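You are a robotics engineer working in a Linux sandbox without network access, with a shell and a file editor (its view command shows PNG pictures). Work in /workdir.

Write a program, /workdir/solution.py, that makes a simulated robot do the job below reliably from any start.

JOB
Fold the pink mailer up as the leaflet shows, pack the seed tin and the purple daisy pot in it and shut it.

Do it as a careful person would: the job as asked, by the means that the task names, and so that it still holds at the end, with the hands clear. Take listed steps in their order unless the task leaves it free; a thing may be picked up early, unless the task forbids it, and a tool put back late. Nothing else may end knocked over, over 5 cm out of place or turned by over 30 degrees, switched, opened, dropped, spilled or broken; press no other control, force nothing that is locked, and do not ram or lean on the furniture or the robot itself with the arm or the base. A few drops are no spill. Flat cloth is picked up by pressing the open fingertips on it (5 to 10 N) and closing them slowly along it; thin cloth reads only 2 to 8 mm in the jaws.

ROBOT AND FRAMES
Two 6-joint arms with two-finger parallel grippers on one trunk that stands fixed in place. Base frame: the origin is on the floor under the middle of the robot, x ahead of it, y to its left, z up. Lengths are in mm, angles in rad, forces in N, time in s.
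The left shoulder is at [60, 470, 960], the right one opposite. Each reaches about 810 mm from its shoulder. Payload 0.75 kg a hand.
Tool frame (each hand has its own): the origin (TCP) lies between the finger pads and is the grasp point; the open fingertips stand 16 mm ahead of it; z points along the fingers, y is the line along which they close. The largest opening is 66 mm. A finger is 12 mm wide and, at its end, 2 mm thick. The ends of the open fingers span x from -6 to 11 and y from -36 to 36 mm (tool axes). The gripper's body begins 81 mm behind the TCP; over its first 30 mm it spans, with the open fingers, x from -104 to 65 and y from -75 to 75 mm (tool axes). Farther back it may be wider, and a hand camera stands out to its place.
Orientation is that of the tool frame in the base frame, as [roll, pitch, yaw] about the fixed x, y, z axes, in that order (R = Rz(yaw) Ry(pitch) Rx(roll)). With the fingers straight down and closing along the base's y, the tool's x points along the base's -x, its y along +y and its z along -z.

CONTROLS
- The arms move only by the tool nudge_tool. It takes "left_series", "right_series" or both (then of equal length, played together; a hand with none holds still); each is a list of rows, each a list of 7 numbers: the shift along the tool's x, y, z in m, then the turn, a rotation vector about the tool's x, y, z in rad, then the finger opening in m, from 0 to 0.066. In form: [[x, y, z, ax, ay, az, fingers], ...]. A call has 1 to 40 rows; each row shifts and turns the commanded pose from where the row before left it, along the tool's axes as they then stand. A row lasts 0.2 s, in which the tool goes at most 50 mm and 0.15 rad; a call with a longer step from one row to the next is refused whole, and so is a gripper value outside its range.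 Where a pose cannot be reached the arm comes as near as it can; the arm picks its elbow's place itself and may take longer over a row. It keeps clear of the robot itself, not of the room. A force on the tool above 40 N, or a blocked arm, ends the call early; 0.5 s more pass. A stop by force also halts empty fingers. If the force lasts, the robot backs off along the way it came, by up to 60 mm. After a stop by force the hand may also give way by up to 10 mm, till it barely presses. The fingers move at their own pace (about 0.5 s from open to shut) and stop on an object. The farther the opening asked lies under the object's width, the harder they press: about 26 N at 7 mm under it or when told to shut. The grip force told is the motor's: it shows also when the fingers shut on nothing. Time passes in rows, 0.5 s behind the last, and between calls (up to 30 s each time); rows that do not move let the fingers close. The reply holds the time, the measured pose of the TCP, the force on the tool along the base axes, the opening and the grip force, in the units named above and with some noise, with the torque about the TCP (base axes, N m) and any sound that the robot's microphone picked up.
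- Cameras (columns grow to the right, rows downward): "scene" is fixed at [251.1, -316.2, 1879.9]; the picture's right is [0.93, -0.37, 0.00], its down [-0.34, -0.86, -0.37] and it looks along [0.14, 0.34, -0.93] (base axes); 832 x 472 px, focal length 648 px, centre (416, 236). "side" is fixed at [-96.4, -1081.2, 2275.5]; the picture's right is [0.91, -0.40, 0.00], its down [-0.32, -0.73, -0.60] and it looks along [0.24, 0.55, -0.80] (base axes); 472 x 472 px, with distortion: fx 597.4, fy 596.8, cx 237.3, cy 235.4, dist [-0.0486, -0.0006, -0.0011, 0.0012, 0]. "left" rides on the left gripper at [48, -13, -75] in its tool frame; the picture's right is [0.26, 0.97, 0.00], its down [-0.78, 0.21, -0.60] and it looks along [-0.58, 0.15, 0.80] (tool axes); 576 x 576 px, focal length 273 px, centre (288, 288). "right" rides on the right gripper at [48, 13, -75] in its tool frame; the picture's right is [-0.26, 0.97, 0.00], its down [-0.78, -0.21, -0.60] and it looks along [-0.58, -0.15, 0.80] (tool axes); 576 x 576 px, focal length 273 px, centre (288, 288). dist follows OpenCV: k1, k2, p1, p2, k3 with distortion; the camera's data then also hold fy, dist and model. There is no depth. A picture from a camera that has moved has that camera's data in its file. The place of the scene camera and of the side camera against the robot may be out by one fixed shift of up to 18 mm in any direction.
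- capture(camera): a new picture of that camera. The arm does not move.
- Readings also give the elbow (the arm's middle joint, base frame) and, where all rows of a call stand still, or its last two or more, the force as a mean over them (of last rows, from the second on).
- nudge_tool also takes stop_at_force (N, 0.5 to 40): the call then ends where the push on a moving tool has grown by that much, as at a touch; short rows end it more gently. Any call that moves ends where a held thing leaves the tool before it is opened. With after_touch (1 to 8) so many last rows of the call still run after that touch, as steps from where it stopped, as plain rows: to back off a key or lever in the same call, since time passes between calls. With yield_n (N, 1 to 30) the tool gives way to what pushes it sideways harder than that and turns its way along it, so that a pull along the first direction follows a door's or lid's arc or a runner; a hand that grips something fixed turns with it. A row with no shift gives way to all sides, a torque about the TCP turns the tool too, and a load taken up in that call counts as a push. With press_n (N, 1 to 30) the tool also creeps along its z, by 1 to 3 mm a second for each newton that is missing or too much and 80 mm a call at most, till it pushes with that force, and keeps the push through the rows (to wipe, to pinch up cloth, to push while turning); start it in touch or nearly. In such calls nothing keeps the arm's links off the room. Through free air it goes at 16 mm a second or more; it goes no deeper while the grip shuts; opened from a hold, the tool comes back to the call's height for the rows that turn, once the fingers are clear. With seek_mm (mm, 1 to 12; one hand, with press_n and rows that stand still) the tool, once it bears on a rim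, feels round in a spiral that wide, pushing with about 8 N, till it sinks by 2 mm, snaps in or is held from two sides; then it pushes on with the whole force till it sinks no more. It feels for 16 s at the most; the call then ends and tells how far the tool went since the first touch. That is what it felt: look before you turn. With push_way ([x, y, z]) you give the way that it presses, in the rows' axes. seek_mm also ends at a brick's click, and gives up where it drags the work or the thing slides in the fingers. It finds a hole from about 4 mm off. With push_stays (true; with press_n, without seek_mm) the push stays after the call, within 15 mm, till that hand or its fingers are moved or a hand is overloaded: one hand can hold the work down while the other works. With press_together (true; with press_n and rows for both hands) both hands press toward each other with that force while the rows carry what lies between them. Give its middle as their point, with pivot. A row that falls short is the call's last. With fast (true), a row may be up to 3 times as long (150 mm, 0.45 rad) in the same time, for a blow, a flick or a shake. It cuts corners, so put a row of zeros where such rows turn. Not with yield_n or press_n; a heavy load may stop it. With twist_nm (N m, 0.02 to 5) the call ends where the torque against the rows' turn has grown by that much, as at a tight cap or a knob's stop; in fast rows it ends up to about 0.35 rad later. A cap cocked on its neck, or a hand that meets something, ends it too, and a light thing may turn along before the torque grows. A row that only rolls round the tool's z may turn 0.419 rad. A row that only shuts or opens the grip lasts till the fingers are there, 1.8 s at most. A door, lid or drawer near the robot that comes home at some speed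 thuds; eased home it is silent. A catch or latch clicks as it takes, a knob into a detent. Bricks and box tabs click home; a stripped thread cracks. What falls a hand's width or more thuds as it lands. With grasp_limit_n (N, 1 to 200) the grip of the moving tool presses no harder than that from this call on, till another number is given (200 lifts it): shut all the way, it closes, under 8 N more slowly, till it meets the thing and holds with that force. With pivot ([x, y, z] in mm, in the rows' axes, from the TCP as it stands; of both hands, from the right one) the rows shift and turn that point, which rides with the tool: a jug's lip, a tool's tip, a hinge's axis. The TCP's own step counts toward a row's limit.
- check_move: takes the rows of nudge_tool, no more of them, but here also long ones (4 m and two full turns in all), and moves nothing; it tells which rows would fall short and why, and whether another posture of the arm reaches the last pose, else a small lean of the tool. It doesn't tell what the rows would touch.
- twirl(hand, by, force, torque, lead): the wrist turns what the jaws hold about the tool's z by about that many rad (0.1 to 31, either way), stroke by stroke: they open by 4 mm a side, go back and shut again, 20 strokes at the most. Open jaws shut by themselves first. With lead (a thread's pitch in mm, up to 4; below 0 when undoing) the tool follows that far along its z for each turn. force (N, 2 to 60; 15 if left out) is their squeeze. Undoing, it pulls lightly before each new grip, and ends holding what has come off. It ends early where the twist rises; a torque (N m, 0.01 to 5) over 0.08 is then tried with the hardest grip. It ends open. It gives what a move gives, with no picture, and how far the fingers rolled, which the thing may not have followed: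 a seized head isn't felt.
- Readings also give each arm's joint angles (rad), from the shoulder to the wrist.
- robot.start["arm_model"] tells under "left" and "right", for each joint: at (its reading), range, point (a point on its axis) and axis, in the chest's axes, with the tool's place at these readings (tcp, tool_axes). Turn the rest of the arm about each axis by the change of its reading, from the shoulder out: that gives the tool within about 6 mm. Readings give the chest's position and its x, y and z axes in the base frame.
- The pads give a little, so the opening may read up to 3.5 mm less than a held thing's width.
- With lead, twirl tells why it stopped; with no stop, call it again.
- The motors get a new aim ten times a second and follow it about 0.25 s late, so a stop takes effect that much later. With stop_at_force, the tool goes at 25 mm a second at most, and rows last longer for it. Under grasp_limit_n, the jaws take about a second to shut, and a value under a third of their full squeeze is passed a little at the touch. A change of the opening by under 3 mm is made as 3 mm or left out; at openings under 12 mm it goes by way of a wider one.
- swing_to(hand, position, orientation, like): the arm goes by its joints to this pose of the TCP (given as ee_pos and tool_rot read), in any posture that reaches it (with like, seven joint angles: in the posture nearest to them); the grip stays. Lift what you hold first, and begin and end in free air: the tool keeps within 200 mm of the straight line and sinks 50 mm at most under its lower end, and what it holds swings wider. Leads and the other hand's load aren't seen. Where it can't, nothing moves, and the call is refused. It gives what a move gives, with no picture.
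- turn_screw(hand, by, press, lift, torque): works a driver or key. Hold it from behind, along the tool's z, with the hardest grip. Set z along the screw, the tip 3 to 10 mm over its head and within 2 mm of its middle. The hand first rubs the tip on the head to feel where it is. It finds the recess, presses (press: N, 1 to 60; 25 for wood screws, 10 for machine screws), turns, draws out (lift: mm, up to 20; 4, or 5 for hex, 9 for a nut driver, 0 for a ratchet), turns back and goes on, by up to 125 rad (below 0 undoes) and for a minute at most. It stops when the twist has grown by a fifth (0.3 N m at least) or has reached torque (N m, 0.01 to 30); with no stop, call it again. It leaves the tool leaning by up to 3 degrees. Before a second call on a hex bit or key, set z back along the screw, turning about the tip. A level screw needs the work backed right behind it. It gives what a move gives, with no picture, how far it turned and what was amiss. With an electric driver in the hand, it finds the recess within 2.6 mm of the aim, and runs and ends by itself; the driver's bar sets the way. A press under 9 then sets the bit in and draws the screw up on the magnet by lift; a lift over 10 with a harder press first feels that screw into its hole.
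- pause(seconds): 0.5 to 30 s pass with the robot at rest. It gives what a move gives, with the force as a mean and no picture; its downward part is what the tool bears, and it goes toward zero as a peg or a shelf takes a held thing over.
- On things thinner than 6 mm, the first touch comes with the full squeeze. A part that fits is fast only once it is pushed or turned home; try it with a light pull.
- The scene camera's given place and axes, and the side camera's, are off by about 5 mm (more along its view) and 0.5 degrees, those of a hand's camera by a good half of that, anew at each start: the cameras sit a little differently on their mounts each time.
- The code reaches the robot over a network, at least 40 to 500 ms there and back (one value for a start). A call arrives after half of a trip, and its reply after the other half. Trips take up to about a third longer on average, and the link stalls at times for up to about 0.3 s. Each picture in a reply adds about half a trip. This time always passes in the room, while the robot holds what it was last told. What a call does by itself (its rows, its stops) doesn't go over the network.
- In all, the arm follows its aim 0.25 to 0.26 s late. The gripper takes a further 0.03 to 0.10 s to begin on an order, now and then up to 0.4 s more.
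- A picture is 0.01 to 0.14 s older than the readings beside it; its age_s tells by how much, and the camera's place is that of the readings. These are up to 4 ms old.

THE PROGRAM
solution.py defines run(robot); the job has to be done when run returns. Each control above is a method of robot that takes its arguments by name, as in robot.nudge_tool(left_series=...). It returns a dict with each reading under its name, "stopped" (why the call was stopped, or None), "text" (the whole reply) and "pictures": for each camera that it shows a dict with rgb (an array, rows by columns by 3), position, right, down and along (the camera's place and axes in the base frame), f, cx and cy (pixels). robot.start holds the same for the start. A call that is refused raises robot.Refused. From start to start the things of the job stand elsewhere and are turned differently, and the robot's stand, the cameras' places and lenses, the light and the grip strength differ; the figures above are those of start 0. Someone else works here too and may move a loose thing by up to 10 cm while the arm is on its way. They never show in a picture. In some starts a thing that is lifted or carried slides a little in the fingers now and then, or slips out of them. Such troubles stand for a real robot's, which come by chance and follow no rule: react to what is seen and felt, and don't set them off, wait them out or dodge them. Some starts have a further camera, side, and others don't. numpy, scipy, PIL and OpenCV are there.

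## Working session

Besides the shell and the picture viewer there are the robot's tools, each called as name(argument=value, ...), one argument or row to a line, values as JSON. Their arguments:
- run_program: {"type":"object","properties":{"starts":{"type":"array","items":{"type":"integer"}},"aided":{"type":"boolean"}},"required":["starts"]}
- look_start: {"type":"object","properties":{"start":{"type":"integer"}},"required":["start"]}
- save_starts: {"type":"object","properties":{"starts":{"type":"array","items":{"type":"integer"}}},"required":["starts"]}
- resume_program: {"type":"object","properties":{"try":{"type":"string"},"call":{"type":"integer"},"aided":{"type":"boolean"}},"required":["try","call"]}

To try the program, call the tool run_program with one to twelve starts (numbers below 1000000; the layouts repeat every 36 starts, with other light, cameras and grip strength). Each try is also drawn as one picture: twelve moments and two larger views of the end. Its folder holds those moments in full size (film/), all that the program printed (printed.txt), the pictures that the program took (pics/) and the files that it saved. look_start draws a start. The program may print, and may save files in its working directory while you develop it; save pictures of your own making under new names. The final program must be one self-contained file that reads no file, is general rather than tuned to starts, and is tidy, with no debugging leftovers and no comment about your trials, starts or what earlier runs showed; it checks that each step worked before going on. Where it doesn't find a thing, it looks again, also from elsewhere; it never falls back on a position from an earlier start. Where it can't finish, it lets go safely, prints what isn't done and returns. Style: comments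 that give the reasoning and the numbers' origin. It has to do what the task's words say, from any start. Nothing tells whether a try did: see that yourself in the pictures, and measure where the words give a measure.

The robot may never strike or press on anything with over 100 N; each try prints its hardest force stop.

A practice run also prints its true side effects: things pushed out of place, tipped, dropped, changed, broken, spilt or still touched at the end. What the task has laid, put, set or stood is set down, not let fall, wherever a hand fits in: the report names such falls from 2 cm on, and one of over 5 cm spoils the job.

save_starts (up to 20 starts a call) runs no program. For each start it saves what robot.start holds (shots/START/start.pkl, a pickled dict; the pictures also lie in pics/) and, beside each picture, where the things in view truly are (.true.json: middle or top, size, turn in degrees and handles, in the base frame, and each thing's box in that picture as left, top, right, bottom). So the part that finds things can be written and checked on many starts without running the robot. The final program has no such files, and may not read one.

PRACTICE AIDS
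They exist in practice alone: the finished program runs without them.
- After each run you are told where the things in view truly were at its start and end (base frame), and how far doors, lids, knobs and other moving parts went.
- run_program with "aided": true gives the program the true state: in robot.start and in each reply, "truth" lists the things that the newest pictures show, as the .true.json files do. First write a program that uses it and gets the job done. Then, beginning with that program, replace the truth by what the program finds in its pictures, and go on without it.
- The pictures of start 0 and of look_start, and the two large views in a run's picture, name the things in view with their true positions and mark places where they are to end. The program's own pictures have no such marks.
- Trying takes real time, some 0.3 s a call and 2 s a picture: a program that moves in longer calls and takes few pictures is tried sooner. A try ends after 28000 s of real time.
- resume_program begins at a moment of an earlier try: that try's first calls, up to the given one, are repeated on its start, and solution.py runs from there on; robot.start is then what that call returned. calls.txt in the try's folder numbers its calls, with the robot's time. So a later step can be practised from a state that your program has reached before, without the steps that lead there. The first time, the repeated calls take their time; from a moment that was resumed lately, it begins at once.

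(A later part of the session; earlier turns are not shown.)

```bash
cd /workdir; cat src/4_see.py
```

```text
# ---------------------------------------------------------------- seeing

NAMES = list(PANELS)
CREASES = NAMES[1:]
TABLE_COLOUR = vec(118, 140, 163)
CAMERA_ON_HAND = vec(48, -13, -75)
RIM_STEP = 4.0
# The angles at which each kind of crease can come to rest, and how a side wall's three
# creases do so together: flat, lifted, sprung open after its fold, and latched.
SWING = {'front': (0, 103), 'back': (0, 103), 'lid': (-24, 97), 'tuck': (-6, 115), 'outer': (0, 91),
         'ear': (-36, 121), 'wing': (-12, 115)}
SIDE_WALL_SHAPES = ((0, 0, 0), (27, 10, 9), (46, 15, 10), (46, 45, 66), (90, 85, 94))


def rim_points():
    """Points along the rim of every panel, the outward direction there, and the panel."""
    rows = []
    for i, name in enumerate(NAMES):
        a = np.array(PANELS[name][3], float)
        b = np.roll(a, -1, 0)
        way = np.sign((a[:, 0] * b[:, 1] - a[:, 1] * b[:, 0]).sum())
        for p, q in zip(a, b):
            count, d = max(1, int(np.linalg.norm(q - p) / RIM_STEP)), unit(q - p)
            rows += [(*(p + (q - p) * (k + 0.5) / count), 0, way * d[1], -way * d[0], 0, i) for k in range(count)]
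    rows = np.array(rows)
    return rows[:, :3], rows[:, 3:6], rows[:, 6].astype(int)


def panel_map():
    """Which panel lies at each half millimetre of the flat blank."""
    labels = np.full((1280, 1280), -1, np.int16)
    for i, name in enumerate(NAMES):
        cv2.fillPoly(labels, [np.round(np.array(PANELS[name][3]) * 16 + 5116).astype(np.int32)], i, shift=3)
    return labels


def hangs_on(name, crease):
    return name == crease or (name is not None and hangs_on(PANELS[name][0], crease))


RIM, RIM_OUT, RIM_PANEL = rim_points()
CORNERS = np.array([(*corner, face * CARD / 2) for name in NAMES for face in (1, -1) for corner in PANELS[name][3]])
CORNER_PANEL = np.array([i for i, name in enumerate(NAMES) for _ in 2 * PANELS[name][3]])
PANEL_MAP = panel_map()
RIM_IS_CUT = PANEL_MAP[tuple((2 * (RIM + RIM_OUT)[:, 1::-1] + 640).astype(int).T)] < 0
HANGS_ON = np.array([[hangs_on(name, crease) for crease in CREASES] for name in NAMES])


class Shape:
    """The mailer in the base frame. Its state is x, y, heading and the creases' angles, in mm and degrees."""

    def __init__(self, state):
        self.state = state
        self.origin, self.axes = vec(*state[:2], TABLE), yawed(np.radians(state[2]))
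        poses = panel_poses(dict(zip(CREASES, state[3:])))
        self.turns = self.axes @ np.array([poses[name][0] for name in NAMES])
        self.shifts = np.array([poses[name][1] for name in NAMES]) @ self.axes.T + self.origin

    def place(self, points, panels):
        return np.einsum('nij,nj->ni', self.turns[panels], points) + self.shifts[panels]

    def hit(self, place, rays):
        """The panel that each ray from this place meets first, or -1."""
        start = np.einsum('pji,pj->pi', self.turns, place - self.shifts).astype(np.float32)[:, :, None]
        way = self.turns.transpose(0, 2, 1).astype(np.float32) @ rays.T.astype(np.float32)
        far = -start[:, 2] / (way[:, 2] + 1e-9)
        cell = np.clip(2 * (start[:, :2] + far[:, None] * way[:, :2]) + 640, 0, 1279).astype(np.int32)
        far[(far < 0) | (PANEL_MAP[cell[:, 1], cell[:, 0]] != np.arange(len(NAMES))[:, None])] = np.inf
        return np.where(far.min(0) < np.inf, far.argmin(0), -1)

    def rates(self, points, panels):
        """How points on these panels move with each number of the state."""
        pivots = np.array([self.turns[i] @ vec(*PANELS[name][1], 0) + self.shifts[i] for i, name in enumerate(NAMES) if i])
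        axes = np.array([self.turns[i] @ vec(*PANELS[name][2], 0) for i, name in enumerate(NAMES) if i])
        folds = np.cross(axes, points[:, None] - pivots) * HANGS_ON[panels][:, :, None]
        turns = np.concatenate([np.cross(UP, points - self.origin)[:, None], folds], 1)
        return np.concatenate([np.tile(np.eye(3)[:2], (len(points), 1, 1)), np.radians(turns)], 1)


def sample(image, pixels):
    pixels = pixels.astype(np.float32)
    return cv2.remap(image, pixels[..., 0], pixels[..., 1], cv2.INTER_LINEAR, borderValue=0)


class View:
    """A picture, with its camera's pose and how far that may be out (rad, mm)."""

    def __init__(self, picture, axes, place, slack):
        self.axes, self.place, self.slack = axes, place, slack
        self.f, self.centre = picture['f'], vec(picture['cx'], picture['cy']) - 0.5
        rgb = cv2.GaussianBlur(np.asarray(picture['rgb'], np.float32), (0, 0), 0.7)
        r, g, b = rgb.transpose(2, 0, 1)
        # The card's red exceeds its green by a quarter in full light and by nearly half in shade; glare bleaches it.
        least = np.minimum(r * np.interp(r, [30, 170, 230], [0.3, 0.14, 0.08]), 0.5 * (255 - g)) + 3
        self.card = ((r - g > least) & (g > 0.33 * r) & (r > 25) & (g - b < 0.25 * (r - g))).astype(np.float32)
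        self.pink = (r + b) / 2 - g
        bluish = rgb[(b > r + 15) & (g > 70)]
        self.rgb = rgb * (TABLE_COLOUR / np.median(bluish, 0) if len(bluish) > 2000 else np.ones(3)).astype(np.float32)
        r, g, b = self.rgb.transpose(2, 0, 1)
        self.table = ((b - r > 0.07 * b + 2) & (g > r) & (g > 40)).astype(np.float32)
        # The room is brown and green. Grey may be a hand in front of the mailer, so it tells nothing.
        self.evidence = self.card - np.maximum(self.table, (g - b > 0.13 * g + 2) & (g > 30)) * (1 - self.card)
        self.shade = np.log(g + 15)

    def project(self, points):
        seen = (points - self.place) @ self.axes
        return self.centre + self.f * seen[..., :2] / np.maximum(seen[..., 2:], 1)

    def rays(self, pixels):
        return np.c_[(pixels - self.centre) / self.f, np.ones(len(pixels))] @ self.axes.T

    def within(self, points, pixels):
        return ((points - self.place) @ self.axes[:, 2] > 30) & (pixels > 3).all(-1) & (pixels < vec(*self.card.shape[::-1]) - 4).all(-1)

    def silhouette(self, shape):
        mask = np.zeros(self.card.shape, np.uint8)
        pixels = np.round(self.project(shape.place(CORNERS, CORNER_PANEL)) * 8).clip(-1e5, 1e5).astype(np.int32)
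        for outline in np.split(pixels, np.flatnonzero(np.diff(CORNERS[:, 2])) + 1):
            cv2.fillPoly(mask, [outline], 1, shift=3)
        return mask

    def cover(self, shape):
        """The card that this shape would cover, less the background, in pixels."""
        mask = self.silhouette(shape)
        return cv2.mean(self.evidence, mask)[0] * cv2.countNonZero(mask)

    def misfit(self, shape):
        """The share of the shape that is seen as background, or as card that sticks out of it; and the share seen as card."""
        mask = self.silhouette(shape)
        core, around = cv2.erode(mask, np.ones((5, 5))) > 0, cv2.dilate(mask, np.ones((7, 7))) > 0
        patches = cv2.connectedComponents(self.card.astype(np.uint8))[1]
        rays = self.rays(np.argwhere(np.isin(patches, patches[core & (self.card > 0)]) & ~around)[:, ::-1])
        # The leaflet's drawings are pink too.
        stray = ((self.place[2] - TABLE) * rays[:, 0] < (self.place[0] - LEAFLET) * rays[:, 2]).sum()
        return vec((self.evidence[core] < 0).sum() + stray, self.card[core].sum()) / (core.sum() + 1)

    def edges(self, shape, rims=slice(None)):
        """The rims of the panels' faces that this camera should see: their points, panels, pixels, outward
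        directions and lengths in the picture, and the panel seen beyond each (-1 for none)."""
        panels = RIM_PANEL[rims]
        points, turns = shape.place(RIM[rims], panels), shape.turns[panels]
        out, face = np.einsum('nij,nj->ni', turns, RIM_OUT[rims]), turns[:, :, 2]
        middle = self.project(points)
        along = self.project(points + np.cross(face, out)) - middle
        length = np.linalg.norm(along, axis=1, keepdims=True) + 1e-9
        across = along[:, ::-1] * (1, -1) / length
        across *= np.sign(((self.project(points + out) - middle) * across).sum(1, keepdims=True))
        points = points + CARD / 2 * face * np.sign(((self.place - points) * face).sum(1, keepdims=True))
        pixels = self.project(points)
        # A crease that is turned toward the camera shows no sharp rim.
        sharp = RIM_IS_CUT[rims] | ((out * (self.place - points)).sum(1) < 40)
        shown = sharp & self.within(points, pixels) & (shape.hit(self.place, self.rays(middle - 1.2 * across)) == panels)
        beyond = shape.hit(self.place, self.rays(middle[shown] + 3 * across[shown]))
        return points[shown], panels[shown], pixels[shown], across[shown], length[shown, 0], beyond

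    def outline(self, shape, rims):
        """How well those of these rims that lie in front of other card fall on steps in brightness, in pixels."""
        _, panels, pixels, across, length, beyond = self.edges(shape, rims)
        inner = (beyond >= 0) & (np.linalg.norm(shape.turns[panels, :, 2] - shape.turns[beyond, :, 2], axis=1) > 0.4)
        if not inner.any():
            return 0
        line = pixels[inner, None] + across[inner, None] * vec(-3, -1.5, 1.5, 4.5)[:, None]
        shade, on_card = sample(self.shade, line), sample(self.card, line)[:, [0, 3]].min(1)
        return RIM_STEP * length[inner] @ (on_card * (np.minimum(abs(shade[:, 2] - shade[:, 1]) / 0.25, 1) - 0.3))

    def match(self, shape, reach):
        """Rim points that have a step from card to background within `reach` pixels, and where that is."""
        points, panels, pixels, across, _, beyond = self.edges(shape)
        if not len(points):
            return points, panels, pixels, across
        steps = np.arange(-reach - 3, reach + 4.6, 0.5)
        line = pixels[:, None] + across[:, None] * steps[:, None]
        pink, evidence, steps = sample(self.pink, line), sample(self.evidence, line), steps[6:-9]
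        fall = (pink[:, 4:-11] - pink[:, 8:-7]) * (evidence[:, :-15] > 0.5) * (evidence[:, 15:] < -0.5)
        best, rows = np.argmax(fall / (1 + (steps / reach) ** 2), 1), np.arange(len(fall))
        near = np.clip(best[:, None] + np.arange(-3, 4), 0, len(steps) - 1)
        weight = np.maximum(fall[rows[:, None], near], 0) ** 2 + 1e-6
        found = pixels + across * ((weight * steps[near]).sum(1) / weight.sum(1))[:, None]
        good = (beyond < 0) & (fall[rows, best] > 4)
        return points[good], panels[good], found[good], across[good]


def fit(views, state, spread, reaches):
    """Moves the mailer's state and the views' cameras till the rims lie on the pictures'
    edges. `spread` tells how far each number of the state may be out. Returns the new
    state and the number of rim points that then fit to within a pixel."""
    spread = np.concatenate([spread] + [np.repeat(view.slack, 3) for view in views])
    moved, size, state = np.zeros(len(spread)), len(state), state.copy()
    for reach in reaches:
        shape, rows, misses = Shape(state), [], []
        for i, view in enumerate(views):
            points, panels, found, across = view.match(shape, reach)
            seen = (points - view.place) @ view.axes
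            slope = view.f / seen[:, 2:] * np.c_[across, -(across * seen[:, :2]).sum(1) / seen[:, 2]] @ view.axes.T
            row = np.zeros((len(points), len(spread)))
            row[:, :size] = np.einsum('nkj,nj->nk', shape.rates(points, panels), slope)
            row[:, size + 6 * i:size + 6 * i + 6] = np.c_[np.cross(slope, points - view.place), -slope]
            rows.append(row * spread)
            misses.append(((view.project(points) - found) * across).sum(1))
        rows, misses, step = np.vstack(rows), np.concatenate(misses), np.zeros(len(spread))
        for scale in (reach / 2, reach / 4, reach / 6):
            weight = 1 / (1 + ((misses + rows @ step) / max(scale, 0.5)) ** 2) ** 2 / max(scale, 1)
            step = -np.linalg.solve(rows.T @ (rows * weight[:, None]) + np.eye(len(spread)), rows.T @ (weight * misses) + moved)
        moved += step
        change = step * spread
        state += change[:size]
        for view, own in zip(views, change[size:].reshape(-1, 6)):
            view.axes, view.place = turn(own[:3]) @ view.axes, view.place + own[3:]
    return state, int((abs(misses + rows @ step) < 1).sum())


def climb(score, state, indices, step):
    """Pattern search in these numbers of the state, with steps halved down to 2 mm, or a degree."""
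    best = score(state)
    while step >= 2:
        trials = [state + sign * step / (1 if i < 2 else 2.5) * np.eye(len(state))[i] for i in indices for sign in (1, -1)]
        scores = [score(trial) for trial in trials]
        if max(scores) > best:
            best, state = max(scores), trials[np.argmax(scores)]
        else:
            step /= 2
    return state


def measure(views, expected, unsure, moved, locked):
    """The state that best explains the views. The mailer's place and the unsure creases are
    searched for by the area that they cover; then all is fitted to the edges."""
    def cover(state):
        shape = Shape(state)
        return sum(view.cover(shape) for view in views)

    def score(state, i):
        shape, rims = Shape(state), HANGS_ON[RIM_PANEL, i - 3]
        # Of two states that look alike, the expected one wins.
        return sum(view.cover(shape) + 4 * view.outline(shape, rims) for view in views) - 1.5 * abs(state - expected)[3:].sum()

    def with_values(indices, values):
        trial = state.copy()
        trial[indices] = values
        return trial

    state = expected.copy()
    indices = [3 + i for i, name in enumerate(CREASES) if name in unsure and name not in locked and name.split()[-1] in SWING]
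    if moved > 40:
        shifts = np.mgrid[-120:121:30, -120:121:30, -30:31:15].reshape(3, -1).T
        state = max((with_values([0, 1, 2], expected[:3] + shift) for shift in shifts), key=cover)
    for sweep in range(3 if moved > 40 else 2 if indices else 1):
        state = climb(cover, state, (0, 1, 2), 4 if sweep or moved < 10 else 16)
        for i in indices:
            name, trials = CREASES[i - 3], [state]
            if name.endswith('outer'):
                trials += [with_values([i, i + 1, i + 2], shape) for shape in SIDE_WALL_SHAPES]
                state = max(trials, key=lambda trial: score(trial, i))
            if sweep < 1 + (moved > 40):
                trials = [state] + [with_values(i, angle) for angle in np.arange(*SWING[name.split()[-1]], 6.0)]
                state = max(trials, key=lambda trial: score(trial, i))
            state = climb(lambda trial: score(trial, i), state, [i], 8)
    spread = np.r_[5, 5, 2, [0.3 if name in locked else 5 if name in unsure else 2 for name in CREASES]]
    return fit(views, state, spread, (8, 6, 4, 3, 2))[0]


CELL = 4.0
MAP = np.mgrid[60:900:CELL, -520:620:CELL].transpose(1, 2, 0)


def from_above(view, image, height=0.0):
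    """What a view shows of a level plane over the table, cell by cell."""
    points = np.dstack([MAP, np.full(MAP.shape[:2], TABLE + height)])
    pixels = view.project(points)
    return sample(image, np.where(view.within(points, pixels)[..., None], pixels, -9))


def search(views, state):
    """Where on the table, at any heading, the flat blank's outline covers most card and
    least table. Returns that state and the share of the outline that was seen as card."""
    evidence = sum(from_above(view, view.card - view.table) for view in views).clip(-1, 1)
    best = (-np.inf, state)
    for heading in range(-180, 180, 3):
        stencil = np.zeros((151, 151), np.float32)
        for _, _, _, outline in PANELS.values():
            corners = np.array(outline) @ yawed(np.radians(heading))[:2, :2].T / CELL + 75
            cv2.fillPoly(stencil, [np.round(corners[:, ::-1] * 8).astype(np.int32)], 1, shift=3)
        score = cv2.filter2D(evidence, -1, stencil / stencil.sum(), borderType=cv2.BORDER_CONSTANT)
        if score.max() > best[0]:
            best = (score.max(), np.r_[MAP[np.unravel_index(score.argmax(), score.shape)], heading, state[3:]])
    return best[1], best[0]


def find_disc(view, radius, height, hollow):
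    """Both things show from above as a pale round rim: the pot round its terracotta inside, the tin as a
    full disc. Returns the best such place, and the share of its rim that is a step in brightness."""
    r, g, b = view.rgb.transpose(2, 0, 1)
    clay = (r - g > 0.22 * r + 2) & (g - b > 0.02 * r)
    pale = (g > 70) & (abs(r - g - 0.07 * r) < 0.13 * r) & (b < 1.06 * r) & (b - g < 0.05 * g)
    filling, distance = (clay if hollow else pale).astype(np.float32), CELL * np.hypot(*np.mgrid[-10:11, -10:11])
    inside, around = (cv2.filter2D(from_above(view, filling, height), -1, zone / zone.sum())
                      for zone in (distance < radius - 6, abs(distance - radius - 9) < 5))
    # At a grazing angle, anything on the far wall can look round.
    steep = np.linalg.norm(MAP - view.place[:2], axis=2) < 1.5 * (view.place[2] - TABLE - height)
    promise = (inside - around) * (inside > 0.5) * steep
    ring, best = np.array([(cos(a), sin(a), 0) for a in range(0, 360, 10)]), (None, 0)
    # Flecks and glare on the table are pale too, so several places are tried.
    for _ in range(6):
        if promise.max() < 0.2:
            break
        place = MAP[np.unravel_index(promise.argmax(), promise.shape)]
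        promise[np.linalg.norm(MAP - place, axis=2) < 20] = 0
        centres = vec(*place, TABLE + height) + np.mgrid[-12:13, -12:13, :1].reshape(3, -1).T
        inner, outer = (sample(view.shade, view.project(centres[:, None] + ring * (radius + d))) for d in (-1.8, 2.2))
        filled = sample(filling, view.project(centres[:, None] + ring * 0.55 * radius)).mean(1) > 0.6
        share = np.tanh((inner - outer) / 0.15).mean(1) * filled
        if share.max() > best[1]:
            best = (centres[share > share.max() - 0.03, :2].mean(0), share.max())
    return best


def given_pose(picture):
    u, _, vt = np.linalg.svd(np.column_stack([picture['right'], picture['down'], picture['along']]))
    return u @ vt, np.array(picture['position'], float)


def camera_pose(tool, on_tool, mount):
    p, R = tool
    return R @ turn(mount[:3]) @ on_tool[0], p + R @ (on_tool[1] + mount[3:])


class Eyes:
    """The cameras, their calibration, and what they have shown of the mailer."""

    def __init__(self, robot, arms):
        self.robot, self.arms = robot, arms
        self.mount = {hand: np.zeros(6) for hand in SIDE}
        self.scene = None
        self.angles = dict.fromkeys(CREASES, 0.0)
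        self.locked = set()             # creases that a latched side wall holds
        self.views, self.sightings, self.touches = [], [], []

    def state(self):
        axes = self.arms.axes
        return vec(*self.arms.origin[:2], np.degrees(np.arctan2(axes[1, 0], axes[0, 0])), *self.angles.values())

    def believe(self, state):
        self.arms.reframe(vec(*state[:2], TABLE), yawed(np.radians(state[2])))
        self.angles.update(zip(CREASES, state[3:]))

    def shoot(self, camera):
        return self.robot.capture(camera=camera)['pictures'][camera]

    def on_tool(self, hand, picture):
        (axes, place), (p, R) = given_pose(picture), self.arms.arm[hand].measured
        return R.T @ axes, R.T @ (place - p)

    def view(self, camera):
        picture = self.shoot(camera)
        if camera == 'scene':
            return View(picture, *(self.scene or given_pose(picture)), (0.0003, 0.3))
        return View(picture, *camera_pose(self.arms.arm[camera].pose(), self.on_tool(camera, picture), self.mount[camera]), (0.004, 1.0))

    def look(self, hands, unsure, moved):
        """Measures the mailer. If it is not as expected, everything about it is searched for. Returns whether it was found."""
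        views = self.views = [self.view(camera) for camera in ('scene', *hands)]
        for doubts in ((unsure, moved), (CREASES, 100)):
            state = measure(views, self.state(), *doubts, self.locked)
            wrong, seen = np.array([view.misfit(Shape(state)) for view in views]).T
            if wrong.max() < 0.08 and seen.max() > 0.3:
                self.believe(state)
                return True
        return False

    def find_thing(self, name, views=None):
        """Where a thing stands, if these views, or new ones by the right hand and the scene camera, show it well.
        Other pale things reach a share of 0.75. In the box, where there is nothing else, the rim stands out less."""
        diameter, height = THINGS[name][:2]
        for view in views or map(self.view, (RIGHT, 'scene')):
            place, share = find_disc(view, diameter / 2, height, name == POT)
            if share > 0.8 or share > 0.6 and self.in_box(place):
                return place

    def in_box(self, place):
        return (abs(self.arms.from_base(vec(*place, TABLE), np.eye(3))[0][:2]) < (45, 65)).all()

    def sight(self, hand):
        """Finds the hand's camera against the flat blank, for the calibration."""
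        picture, arm, state = self.shoot(hand), self.arms.arm[hand], self.state()
        on_tool = self.on_tool(hand, picture)
        view = View(picture, *camera_pose(arm.pose(), on_tool, self.mount[hand]), (0.1, 25))
        count = fit([view], state, np.zeros(len(state)), (50, 40, 30, 20, 12, 8, 5, 3, 2, 2))[1]
        if count >= 100:
            self.sightings.append((hand, arm.q, on_tool, self.arms.from_base(view.place, view.axes), view))
            self.calibrate()
        return count >= 100

    def calibrate(self):
        """The joints read some degrees off, and the shoulders and the hands' cameras sit some millimetres off,
        the same all through a start. These errors and the blank's place are what best explains all sightings and touches."""
        state = self.state()
        spread = np.r_[30, 30, 3, np.tile(np.r_[[0.02] * 3, [0.06] * 3, 4, 3, 1.5, 0.005, 0.005, [0.005] * 3, [2.5] * 3], 2)]

        def parts(change):
            return {hand: (own[:6], seat_of(hand, own[6:11]), own[11:]) for hand, own in zip(SIDE, change[3:].reshape(2, -1))}

        def misses(x):
            change, errors, out = x * spread, parts(x * spread), [x]
            origin, axes = vec(*(state[:2] + change[:2]), TABLE), yawed(np.radians(state[2] + change[2]))
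            for hand, q, on_tool, (place, seen), _ in self.sightings:
                offset, seat, mount = errors[hand]
                tool = seated(hand, q + offset, seat)
                R, c = camera_pose(tool, on_tool, mount)
                error, ahead = axes @ seen @ R.T, 90 * tool[1][:, 2]
                out += [(origin + axes @ place + error @ ahead - c - ahead) / 0.7, turn_of(error) / 0.004]
            for hand, q in self.touches:
                p, R = seated(hand, q + errors[hand][0], errors[hand][1])
                out.append([((p + R @ HEEL)[2] - TABLE - ON_CARD) / 0.4])
            return np.concatenate(out)

        change = least_squares(misses, np.zeros(len(spread)), loss='soft_l1', f_scale=2).x * spread
        for hand, (offset, seat, mount) in parts(change).items():
            self.arms.arm[hand].recalibrate(offset, seat)
            self.mount[hand] = mount
        state[:3] += change[:3]
        scene = self.scene and self.arms.from_base(*self.scene[::-1])
        self.believe(state)
        self.scene = scene and self.arms.to_base(*scene)[::-1]

    def find_blank(self):
        """The scene camera alone places the blank better than the hands' do before their calibration."""
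        flat = np.zeros(3 + len(CREASES))
        for cameras in (['scene'], list(SIDE)):
            views = [self.view(camera) for camera in cameras]
            state, share = search(views, flat)
            if share > 0.55:
                self.believe(state)
                self.overview = views[0]
                return True
        return False

    def finish_survey(self):
        """Sets the scene camera by the blank and maps where the table is bare."""
        if min(sum(sighting[0] == hand for sighting in self.sightings) for hand in SIDE) < 3:
            raise Trouble('the hands had too few good views of the blank')
        self.scene, state = None, self.state()
        scene = self.view('scene')
        scene.slack = (0.01, 12)
        before, after = (search([view], state)[0] for view in (self.overview, scene))
        if np.linalg.norm((after - before)[:3]) > 9:
            raise Trouble('the blank has been moved')
        fit([scene], state, 0 * state, (20, 14, 10, 6, 4, 3, 2, 2))
        self.scene = (scene.axes, scene.place)
        self.overview.axes, self.overview.place = self.scene
        views = [scene]
        for _, _, _, (place, axes), view in self.sightings:
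            view.place, view.axes = self.arms.to_base(place, axes)
            views.append(view)
        votes = sum(from_above(view, 2 * view.table + np.minimum(view.evidence, 0)) for view in views)
        self.bare = (votes > 0.5) | (from_above(scene, scene.silhouette(Shape(state)).astype(np.float32)) > 0)

    def room(self, things):
        """For each cell, how far it is to the table's edge or to anything but the mailer and these things."""
        for place in things:
            self.bare |= np.linalg.norm(MAP - place, axis=2) < 32
        solid = cv2.morphologyEx(self.bare.astype(np.uint8), cv2.MORPH_OPEN, np.ones((3, 3)))
        return CELL * cv2.distanceTransform(cv2.morphologyEx(solid, cv2.MORPH_CLOSE, np.ones((5, 5))), cv2.DIST_L2, 5)
```

```bash
cd /workdir; cat src/3_arm.py
```

```text
# ---------------------------------------------------------------- moving the arms

# Points of the hand in tool axes. The fingertips end 16 mm ahead of the TCP and
# their middle is 2.5 mm off its x.
TIP = vec(2.5, 0, 15.5)
HEEL = vec(6.5, 0, 16)          # the edge of the fingertips that meets the card when the hand leans
ON_CARD = 4.2                   # its height over the table when it does
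OPEN = 66.0
# Joint stiffness in N m/rad, from how far the command must lead to give a push.
STIFFNESS = vec(68, 330, 290, 30, 70, 20)
# The hand as balls (x, y, z, radius) in tool axes: fingers, rail, body and both cameras.
OPEN_HAND = np.array([(2, y * s, z, r) for s in (-1, 1) for y, z, r in ((34, 10, 7), (40, -12, 15), (44, -45, 26), (56, -82, 26))]
                     + [(0, 0, -110, 48), (0, 0, -180, 48), (42, 0, -82, 26), (-62, 0, -108, 32), (-103, 0, -108, 32)], float)
HAND_BALLS = np.vstack([OPEN_HAND, (2, 0, 10, 7), (2, 0, -15, 18), (0, 0, -50, 30)])     # the fingers may also be shut
PLATFORM = (175.0, 840.0)       # the robot's own platform lies behind this x and below this z
LEAFLET = 590.0                 # the leaflet stands beyond this x and leans away


def arm_balls(hand, q):
    """Hand and forearm as balls in the base frame."""
    p, R, points, _ = chain(hand, q)
    return np.vstack([np.c_[HAND_BALLS[:, :3] @ R.T + p, HAND_BALLS[:, 3]],
                      np.c_[np.linspace(points[3], points[2], 6), np.full(6, 45)]])


class Trouble(Exception):
    """A step did not go as it should."""


class FellShort(Trouble):
    """An arm did not get to a pose, though nothing was in its way."""


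def pad_tip(y, width=OPEN):
    """The inner edge of the fingertip on the tool's +y (1) or -y (-1) side."""
    return TIP + vec(0, y * width / 2, 0)


class Goal:
    """Where a point of the hand is to be. What is left out stays as it was."""

    def __init__(self, point=None, axes=None, tip=None, width=None, push=None):
        self.point, self.axes, self.tip, self.width, self.push = point, axes, tip, width, push


def joint_lag(hand, q):
    """Middle and half width (rad) of the band by which each joint trails its command:
    gravity droops the shoulder and elbow, and friction grows with their load."""
    p, R, points, axes = chain(hand, q)
    weights = (((points[1] + points[2]) / 2, 7.8, 1), ((points[2] + points[3]) / 2, 6.9, 2),
               (points[3] + 90 * R[:, 2], 9.8, 5))
    load = np.zeros(6)
    for place, newtons, last in weights:
        arms = place - points[:last + 1]
        load[:last + 1] += newtons / 1000 * (arms[:, 0] * axes[:last + 1, 1] - arms[:, 1] * axes[:last + 1, 0])
    middle = -load * vec(0, 2.7, 2.0, 9, 9, 0)
    half = vec(2.4, 2.0, 2.0, 3.5, 4.0, 3.0) + abs(load) * vec(0, 1.7, 1.7, 0, 0, 0)
    return middle / 1000, half / 1000


class Arm:
    """One arm: what it reads, what it was told, and where it is meant to be."""

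    def __init__(self, hand, reading):
        self.hand = hand
        self.offset = np.zeros(6)       # true joint angles less their readings
        self.seat = seat_of(hand, np.zeros(5))
        self.trim = np.zeros((2, 6))    # lag beyond the model, going down and going up
        self.tip = TIP
        self.sure = False               # whether the commanded pose is known exactly
        self.read(reading)
        self.width = float(np.clip(self.opening, 0, OPEN))
        self.start_from(self.measured)

    def read(self, reading):
        h = self.hand
        p = np.array(reading[h + '_ee_pos'], float)
        R = Rotation.from_euler('xyz', reading[h + '_tool_rot']).as_matrix()
        q = np.delete(np.array(reading[h + '_joint angles'], float), 2)
        for _ in range(2):              # the pose reading is steadier than the joint readings
            at, axes_now, points, axes = chain(h, q)
            J = np.hstack([np.cross(axes, at - points) / 200, axes])
            q = q + np.linalg.solve(J @ J.T + 1e-3 * np.eye(6), J @ np.r_[(p - at) / 200, turn_of(R @ axes_now.T)])
        self.measured, self.q = (p, R), q
        self.opening = reading[h + '_width']
        self.force = np.array(reading[h + '_contact_force'], float)

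    def start_from(self, commanded):
        self.commanded = commanded
        self.q_told = nearest_posture(self.hand, *commanded, self.q)
        self.aim = self.q + self.offset
        self.way = np.zeros(6)
        self.push = np.zeros(3)

    def recalibrate(self, offset, seat):
        self.aim, self.offset, self.seat = self.aim + offset - self.offset, offset, seat

    def pose(self):
        return seated(self.hand, self.q + self.offset, self.seat)

    def command_for(self, q, width, push):
        """The pose to command so that the true joints come to q, pushing with this force."""
        self.way = np.clip(self.way + (q - self.aim) / 0.0007, -1, 1)
        middle, half = joint_lag(self.hand, q)
        p, R, points, axes = chain(self.hand, q)
        torque = np.cross(axes, p + R @ self.tip - points) @ push / 1000
        up = (self.way + 1) / 2
        self.q_told = (q - self.offset + middle + half * self.way + torque / STIFFNESS
                       + up * self.trim[1] + (1 - up) * self.trim[0])
        if not in_range(self.q_told):
            raise Trouble(f'the {self.hand} arm cannot take that pose {q}')
        self.aim, self.width, self.push = q, width, push
        return (*forward(self.hand, self.q_told), width)

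    def learn(self, q_before):
        """After a move through free air, a joint that moved shows its real lag."""
        middle, half = joint_lag(self.hand, self.q)
        for j in range(6):
            if abs(self.way[j]) == 1 and (self.q[j] - q_before[j]) * self.way[j] > 0.001:
                side = int(self.way[j] > 0)
                extra = self.q_told[j] - self.q[j] - middle[j] - half[j] * self.way[j]
                self.trim[side, j] += 0.6 * (np.clip(extra, -0.012, 0.012) - self.trim[side, j])


class Arms:
    """Moves both hands in the mailer's frame: origin under the middle of its floor,
    u toward the lid, v to the left, z up from the table."""

    def __init__(self, robot):
        self.robot = robot
        self.arm = {h: Arm(h, robot.start) for h in SIDE}
        self.axes, self.origin = np.eye(3), vec(0, 0, TABLE)
        self.clicks = 0
        self.obstacles = lambda: np.zeros((0, 4))

    def take(self, reply):
        for arm in self.arm.values():
            arm.read(reply)
        self.clicks += reply['text'].count('click')
        return reply

    def reframe(self, origin, axes):
        self.origin, self.axes = origin, axes

    def to_base(self, p, R):
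        return self.origin + self.axes @ p, self.axes @ R

    def from_base(self, p, R):
        return self.axes.T @ (p - self.origin), self.axes.T @ R

    def to_arm(self, hand, p, R):
        (Q, t), (p, R) = self.arm[hand].seat, self.to_base(p, R)
        return Q.T @ (p - t), Q.T @ R

    def pose(self, hand):
        return self.from_base(*self.arm[hand].pose())

    def aim(self, hand):
        return self.from_base(*seated(hand, self.arm[hand].aim, self.arm[hand].seat))

    def tip(self, hand):
        p, R = self.pose(hand)
        return p + R @ self.arm[hand].tip

    def aimed_tip(self, hand):
        p, R = self.aim(hand)
        return p + R @ self.arm[hand].tip

    def miss(self, hand):
        """How far the working point of the hand is from where it is meant to be."""
        return self.tip(hand) - self.aimed_tip(hand)

    def exerted(self, hand):
        """The force on the work: what was asked, and what the joints add by trailing their aim."""
        arm = self.arm[hand]
        p, R, points, axes = chain(hand, arm.aim)
        rates = np.cross(axes, p + R @ arm.tip - points) @ self.axes
        return self.axes.T @ arm.push - np.linalg.solve(rates.T @ (rates / STIFFNESS[:, None]) / 1000, self.miss(hand))

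    def gap(self, tip, axes, things=None):
        """How far an open hand would be from all obstacles with its fingertips at this pose."""
        p, R = self.to_base(tip - axes @ TIP, axes)
        things, X = self.obstacles() if things is None else things, OPEN_HAND[:, :3] @ R.T + p
        gaps = np.c_[cdist(X, things[:, :3]) - things[:, 3], np.maximum(X[:, 0] - PLATFORM[0], X[:, 2] - PLATFORM[1])]
        return (gaps - OPEN_HAND[:, 3:]).min()

    def gap_along(self, goals, things):
        """The least gap on the straight way through these goals."""
        gaps, axes = [], goals[0].axes
        for a, b in zip(goals, goals[1:]):
            before, axes = axes, axes if b.axes is None else b.axes
            for t in np.linspace(0, 1, int(np.linalg.norm(vec(*b.point) - a.point) / 30) + 2):
                gaps.append(self.gap((1 - t) * vec(*a.point) + t * vec(*b.point), before @ turn(t * turn_of(before.T @ axes)), things))
        return min(gaps)

    def clearance(self, hand):
        p, R = self.pose(hand)
        return min(self.gap(p + R @ TIP, R), (p + R @ TIP)[2] - 20)

    def resync(self, hand):
        """Rows are steps from the commanded pose, which a stop resets to a pose that is only
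        roughly known. Commanding the present pose outright makes it known again."""
        arm = self.arm[hand]
        if not arm.sure:
            p, R = arm.commanded
            try:
                self.take(self.robot.swing_to(hand=hand, position=p.tolist(), like=np.insert(arm.q, 2, 0).tolist(),
                                              orientation=Rotation.from_matrix(R).as_euler('xyz').tolist()))
                arm.sure = True
            except self.robot.Refused:
                pass

    def stations(self, hand, goals):
        """TCP, axes, opening and push at the start and at each goal."""
        arm = self.arm[hand]
        out = [(*self.aim(hand), arm.width, self.axes.T @ arm.push)]
        for g in goals:
            p, R, width, push = out[-1]
            point = p + R @ (arm.tip if g.tip is None else g.tip) if g.point is None else vec(*g.point)
            arm.tip = arm.tip if g.tip is None else g.tip
            R = R if g.axes is None else g.axes
            out.append((point - R @ arm.tip, R, width if g.width is None else g.width,
                        push if g.push is None else vec(*g.push)))
        return out

    def move(self, goals, step=25.0, free=False, rest=0, **options):
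        """Straight lines through the goals of one or both hands, `step` mm a row."""
        goals = {h: g if isinstance(g, list) else [g] for h, g in goals.items()}
        count = max(map(len, goals.values()))
        ways = {h: self.stations(h, g + [Goal()] * (count - len(g))) for h, g in goals.items()}
        tracks = {h: [] for h in ways}
        for i in range(count):
            n = 1
            for way in ways.values():
                (p0, R0, _, f0), (p1, R1, _, f1) = way[i:i + 2]
                n = max(n, np.linalg.norm(p1 - p0) / step, np.linalg.norm(turn_of(R0.T @ R1)) / 0.1,
                        np.linalg.norm(f1 - f0) / 5)
            n = int(np.ceil(n - 1e-6))
            for h, way in ways.items():
                (p0, R0, w0, f0), (p1, R1, w1, f1) = way[i:i + 2]
                for t in np.arange(1, n + 1) / n:
                    near = tracks[h][-1][0] if tracks[h] else self.arm[h].aim
                    q = nearest_posture(h, *self.to_arm(h, p0 + t * (p1 - p0), R0 @ turn(t * turn_of(R0.T @ R1))), near)
                    if q is None or not in_range(q - self.arm[h].offset, 0.015):
                        raise Trouble(f'the {h} arm cannot reach {p1} {q}')
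                    tracks[h].append((q, w0 + t * (w1 - w0), self.axes @ (f0 + t * (f1 - f0))))
        return self.play(tracks, free, rest, **options)

    def posture_for(self, hand, goals):
        """Of the wrist's two postures for the first goal, the one from which all the goals
        are reached clear of the end stops; if both are, the nearer one."""
        arm, tip = self.arm[hand], self.arm[hand].tip
        poses = [self.to_arm(hand, p, R) for p, R, _, _ in self.stations(hand, goals)[1:]]
        arm.tip = tip
        options = []
        for first in postures(hand, *poses[0]):
            q, room = first, 0.25
            for pose in poses:
                q = nearest_posture(hand, *pose, q)
                if q is None:
                    raise Trouble(f'the {hand} arm cannot reach {pose[0]}')
                room = min(room, (q - arm.offset - JOINT_RANGE[:, 0]).min(), (JOINT_RANGE[:, 1] - q + arm.offset).min())
            if room > 0.03:
                options.append((abs(first - arm.aim).sum() - 40 * room, first))
        if not options:
            raise Trouble(f'the {hand} arm cannot reach {poses[0][0]}')
        return min(options, key=lambda o: o[0])[1]

    def route(self, hand, end):
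        """A clear way to these joint angles. The wrist goes in straight lines while its own
        joints turn evenly, which passes their straight posture without a whirl. Where the
        direct way is blocked, the wrist first draws back and comes in from a like place."""
        arm, s = self.arm[hand], SIDE[hand]
        other, things = arm_balls(OTHER[hand], self.arm[OTHER[hand]].aim), self.obstacles()

        def gaps(q):
            balls = arm_balls(hand, q)
            X, radius = balls[:, :3], balls[:, 3]
            return vec((X[:, 2] - TABLE - radius).min(),
                       (np.maximum(X[:, 0] - PLATFORM[0], X[:, 2] - PLATFORM[1]) - radius).min(),
                       (LEAFLET + 0.2 * (X[:, 2] - TABLE) - X[:, 0] - radius).min(),
                       *[(cdist(X, o[:, :3]) - o[:, 3] - radius[:, None]).min() for o in (other, things)])

        wanted = np.minimum(vec(20, 10, 10, 25, 20), np.minimum(gaps(arm.aim), gaps(end)) - 2)

        def leg(a, b):
            count = int(max(np.linalg.norm(b[:3] - a[:3]) / 25, abs(b[3:] - a[3:]).max() / 0.13)) + 1
            track = []
            for k in range(1, count + 1):
                at = a + (b - a) * k / count
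                q = reach_to(hand, at[:3])
                if q is None or not in_range(np.r_[q, at[3:]] - arm.offset, 0.02) or (gaps(np.r_[q, at[3:]]) < wanted).any():
                    return None
                track.append(np.r_[q, at[3:]])
            return track

        first, last = (np.r_[chain(hand, q)[2][3], q[3:]] for q in (arm.aim, end))
        detours = [vec(x, s * y, z, 0, 0, 0) for x, y, z in (
            (0, 0, 0), (0, 0, 60), (0, 70, 30), (-60, 0, 60), (0, 0, 130), (-40, 90, 100), (-110, 30, 120),
            (0, 170, 60), (-40, 30, 220), (-90, 200, 180))]
        outs = [(first + d, leg(first, first + d)) for d in detours]
        ins = [(last + d, leg(last + d, last)) for d in detours]
        pairs = [(a, b) for a in outs for b in ins if a[1] and b[1]]
        for (a, out), (b, back) in sorted(pairs, key=lambda p: len(p[0][1]) + len(p[1][1]) + np.linalg.norm((p[0][0] - p[1][0])[:3]) / 25):
            across = leg(a, b)
            if across:
                return out + across + back
        raise Trouble(f'no clear way for the {hand} arm')

    def travel(self, hand, goal, then=()):
        """Through free air to a goal, arriving in a posture that suits the goals after it."""
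        for last in (False, True):
            track = self.route(hand, self.posture_for(hand, [goal, *then]))
            width = self.stations(hand, [goal])[1][2]
            try:
                return self.play({hand: [(q, width, np.zeros(3)) for q in track]}, True)
            except FellShort:
                if last:
                    raise
                self.resync(hand)

    def play(self, tracks, free=False, rest=0, **options):
        """Sends the tracks as rows. A call also ends where a panel slips from between the jaws,
        or at a jolt on a hand that only holds still. Both are harmless: the arms then go on."""
        before = {h: self.arm[h].q for h in tracks}
        todo = [{h: self.arm[h].command_for(*s) for h, s in zip(tracks, stations)} for stations in zip(*tracks.values())]
        todo += todo[-1:] * rest
        harmless, stops = ['left the tool', *[f'({h} hand)' for h in SIDE if h not in tracks]], 0
        while todo:
            series, done = self.rows_for(todo)
            reply = self.take(self.robot.nudge_tool(**series, **options))
            if not reply['stopped'] and 'approached as far' not in reply['text']:
                todo = todo[done[-1] + 1:]
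            elif any(words in (reply['stopped'] or '') for words in harmless) and stops < 6:
                stops += 1 if 'left the tool' in reply['stopped'] else 3
                row = re.search(r'row (\d+)', reply['stopped'])
                held = {h: (*arm.commanded, arm.width) for h, arm in self.arm.items()}
                todo = [{**held, **stage} for stage in todo[done[int(row[1]) - 1 if row else -1]:]]
                for h, arm in self.arm.items():
                    arm.commanded, arm.sure = todo[0][h][:2], False
                    self.resync(h)
                    if not arm.sure:
                        arm.commanded = arm.measured
            else:
                for h in SIDE if reply['stopped'] else tracks:
                    self.arm[h].start_from(self.arm[h].measured)
                    self.arm[h].sure = False
                raise Trouble(reply['stopped']) if reply['stopped'] else FellShort('an arm fell short of its pose')
        for h in tracks:
            arm = self.arm[h]
            if abs(arm.aim[3] - arm.offset[3] - arm.q[3]) > 0.6:
                # Passing its straight posture, the wrist has come out the other way round.
                arm.aim = nearest_posture(h, *forward(h, arm.aim), arm.q + arm.offset)
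            elif free and np.linalg.norm(self.miss(h)) > 10:
                # No lag is this large: the robot has changed the commanded pose, or the hand has met something.
                arm.sure = False
                self.resync(h)
                if np.linalg.norm(self.miss(h)) > 12:
                    arm.trim[:] = 0
                    raise Trouble(f'something holds up the {h} hand')
            elif free and arm.sure:
                arm.learn(before[h])
        return reply

    def rows_for(self, stages):
        """The rows of one call, and the stage that each belongs to. A call has at most 40
        rows, and none may shift the tool by over 50 mm or turn it by over 0.15 rad."""
        series, done = {h + '_series': [] for h in stages[0]}, []
        for i, stage in enumerate(stages):
            steps = {}
            for h, (p, R, width) in stage.items():
                p0, R0 = self.arm[h].commanded
                steps[h] = (R0.T @ (p - p0) / 1000, turn_of(R0.T @ R), float(width) / 1000)
            n = int(max(max(np.linalg.norm(d) / 0.048, np.linalg.norm(a) / 0.145) for d, a, _ in steps.values())) + 1
            if len(done) + n > 40:
                break
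            done += [i] * n
            for h, (d, a, width) in steps.items():
                series[h + '_series'] += [[*(d @ turn(a * k / n) / n).tolist(), *(a / n).tolist(), width] for k in range(n)]
                self.arm[h].commanded = stage[h][:2]
        return series, done

    def settle(self, *hands, within=0.8):
        """Takes out what is left of the lag; only for hands in free air."""
        for _ in range(3):
            off = [h for h in hands if np.linalg.norm(self.miss(h)) > within]
            if not off:
                break
            for h in off:
                arm = self.arm[h]
                error = arm.aim - arm.q - arm.offset
                arm.way = np.where(abs(error) > 0.0008, np.sign(error), arm.way)
            self.move({h: Goal() for h in off}, free=True)
```

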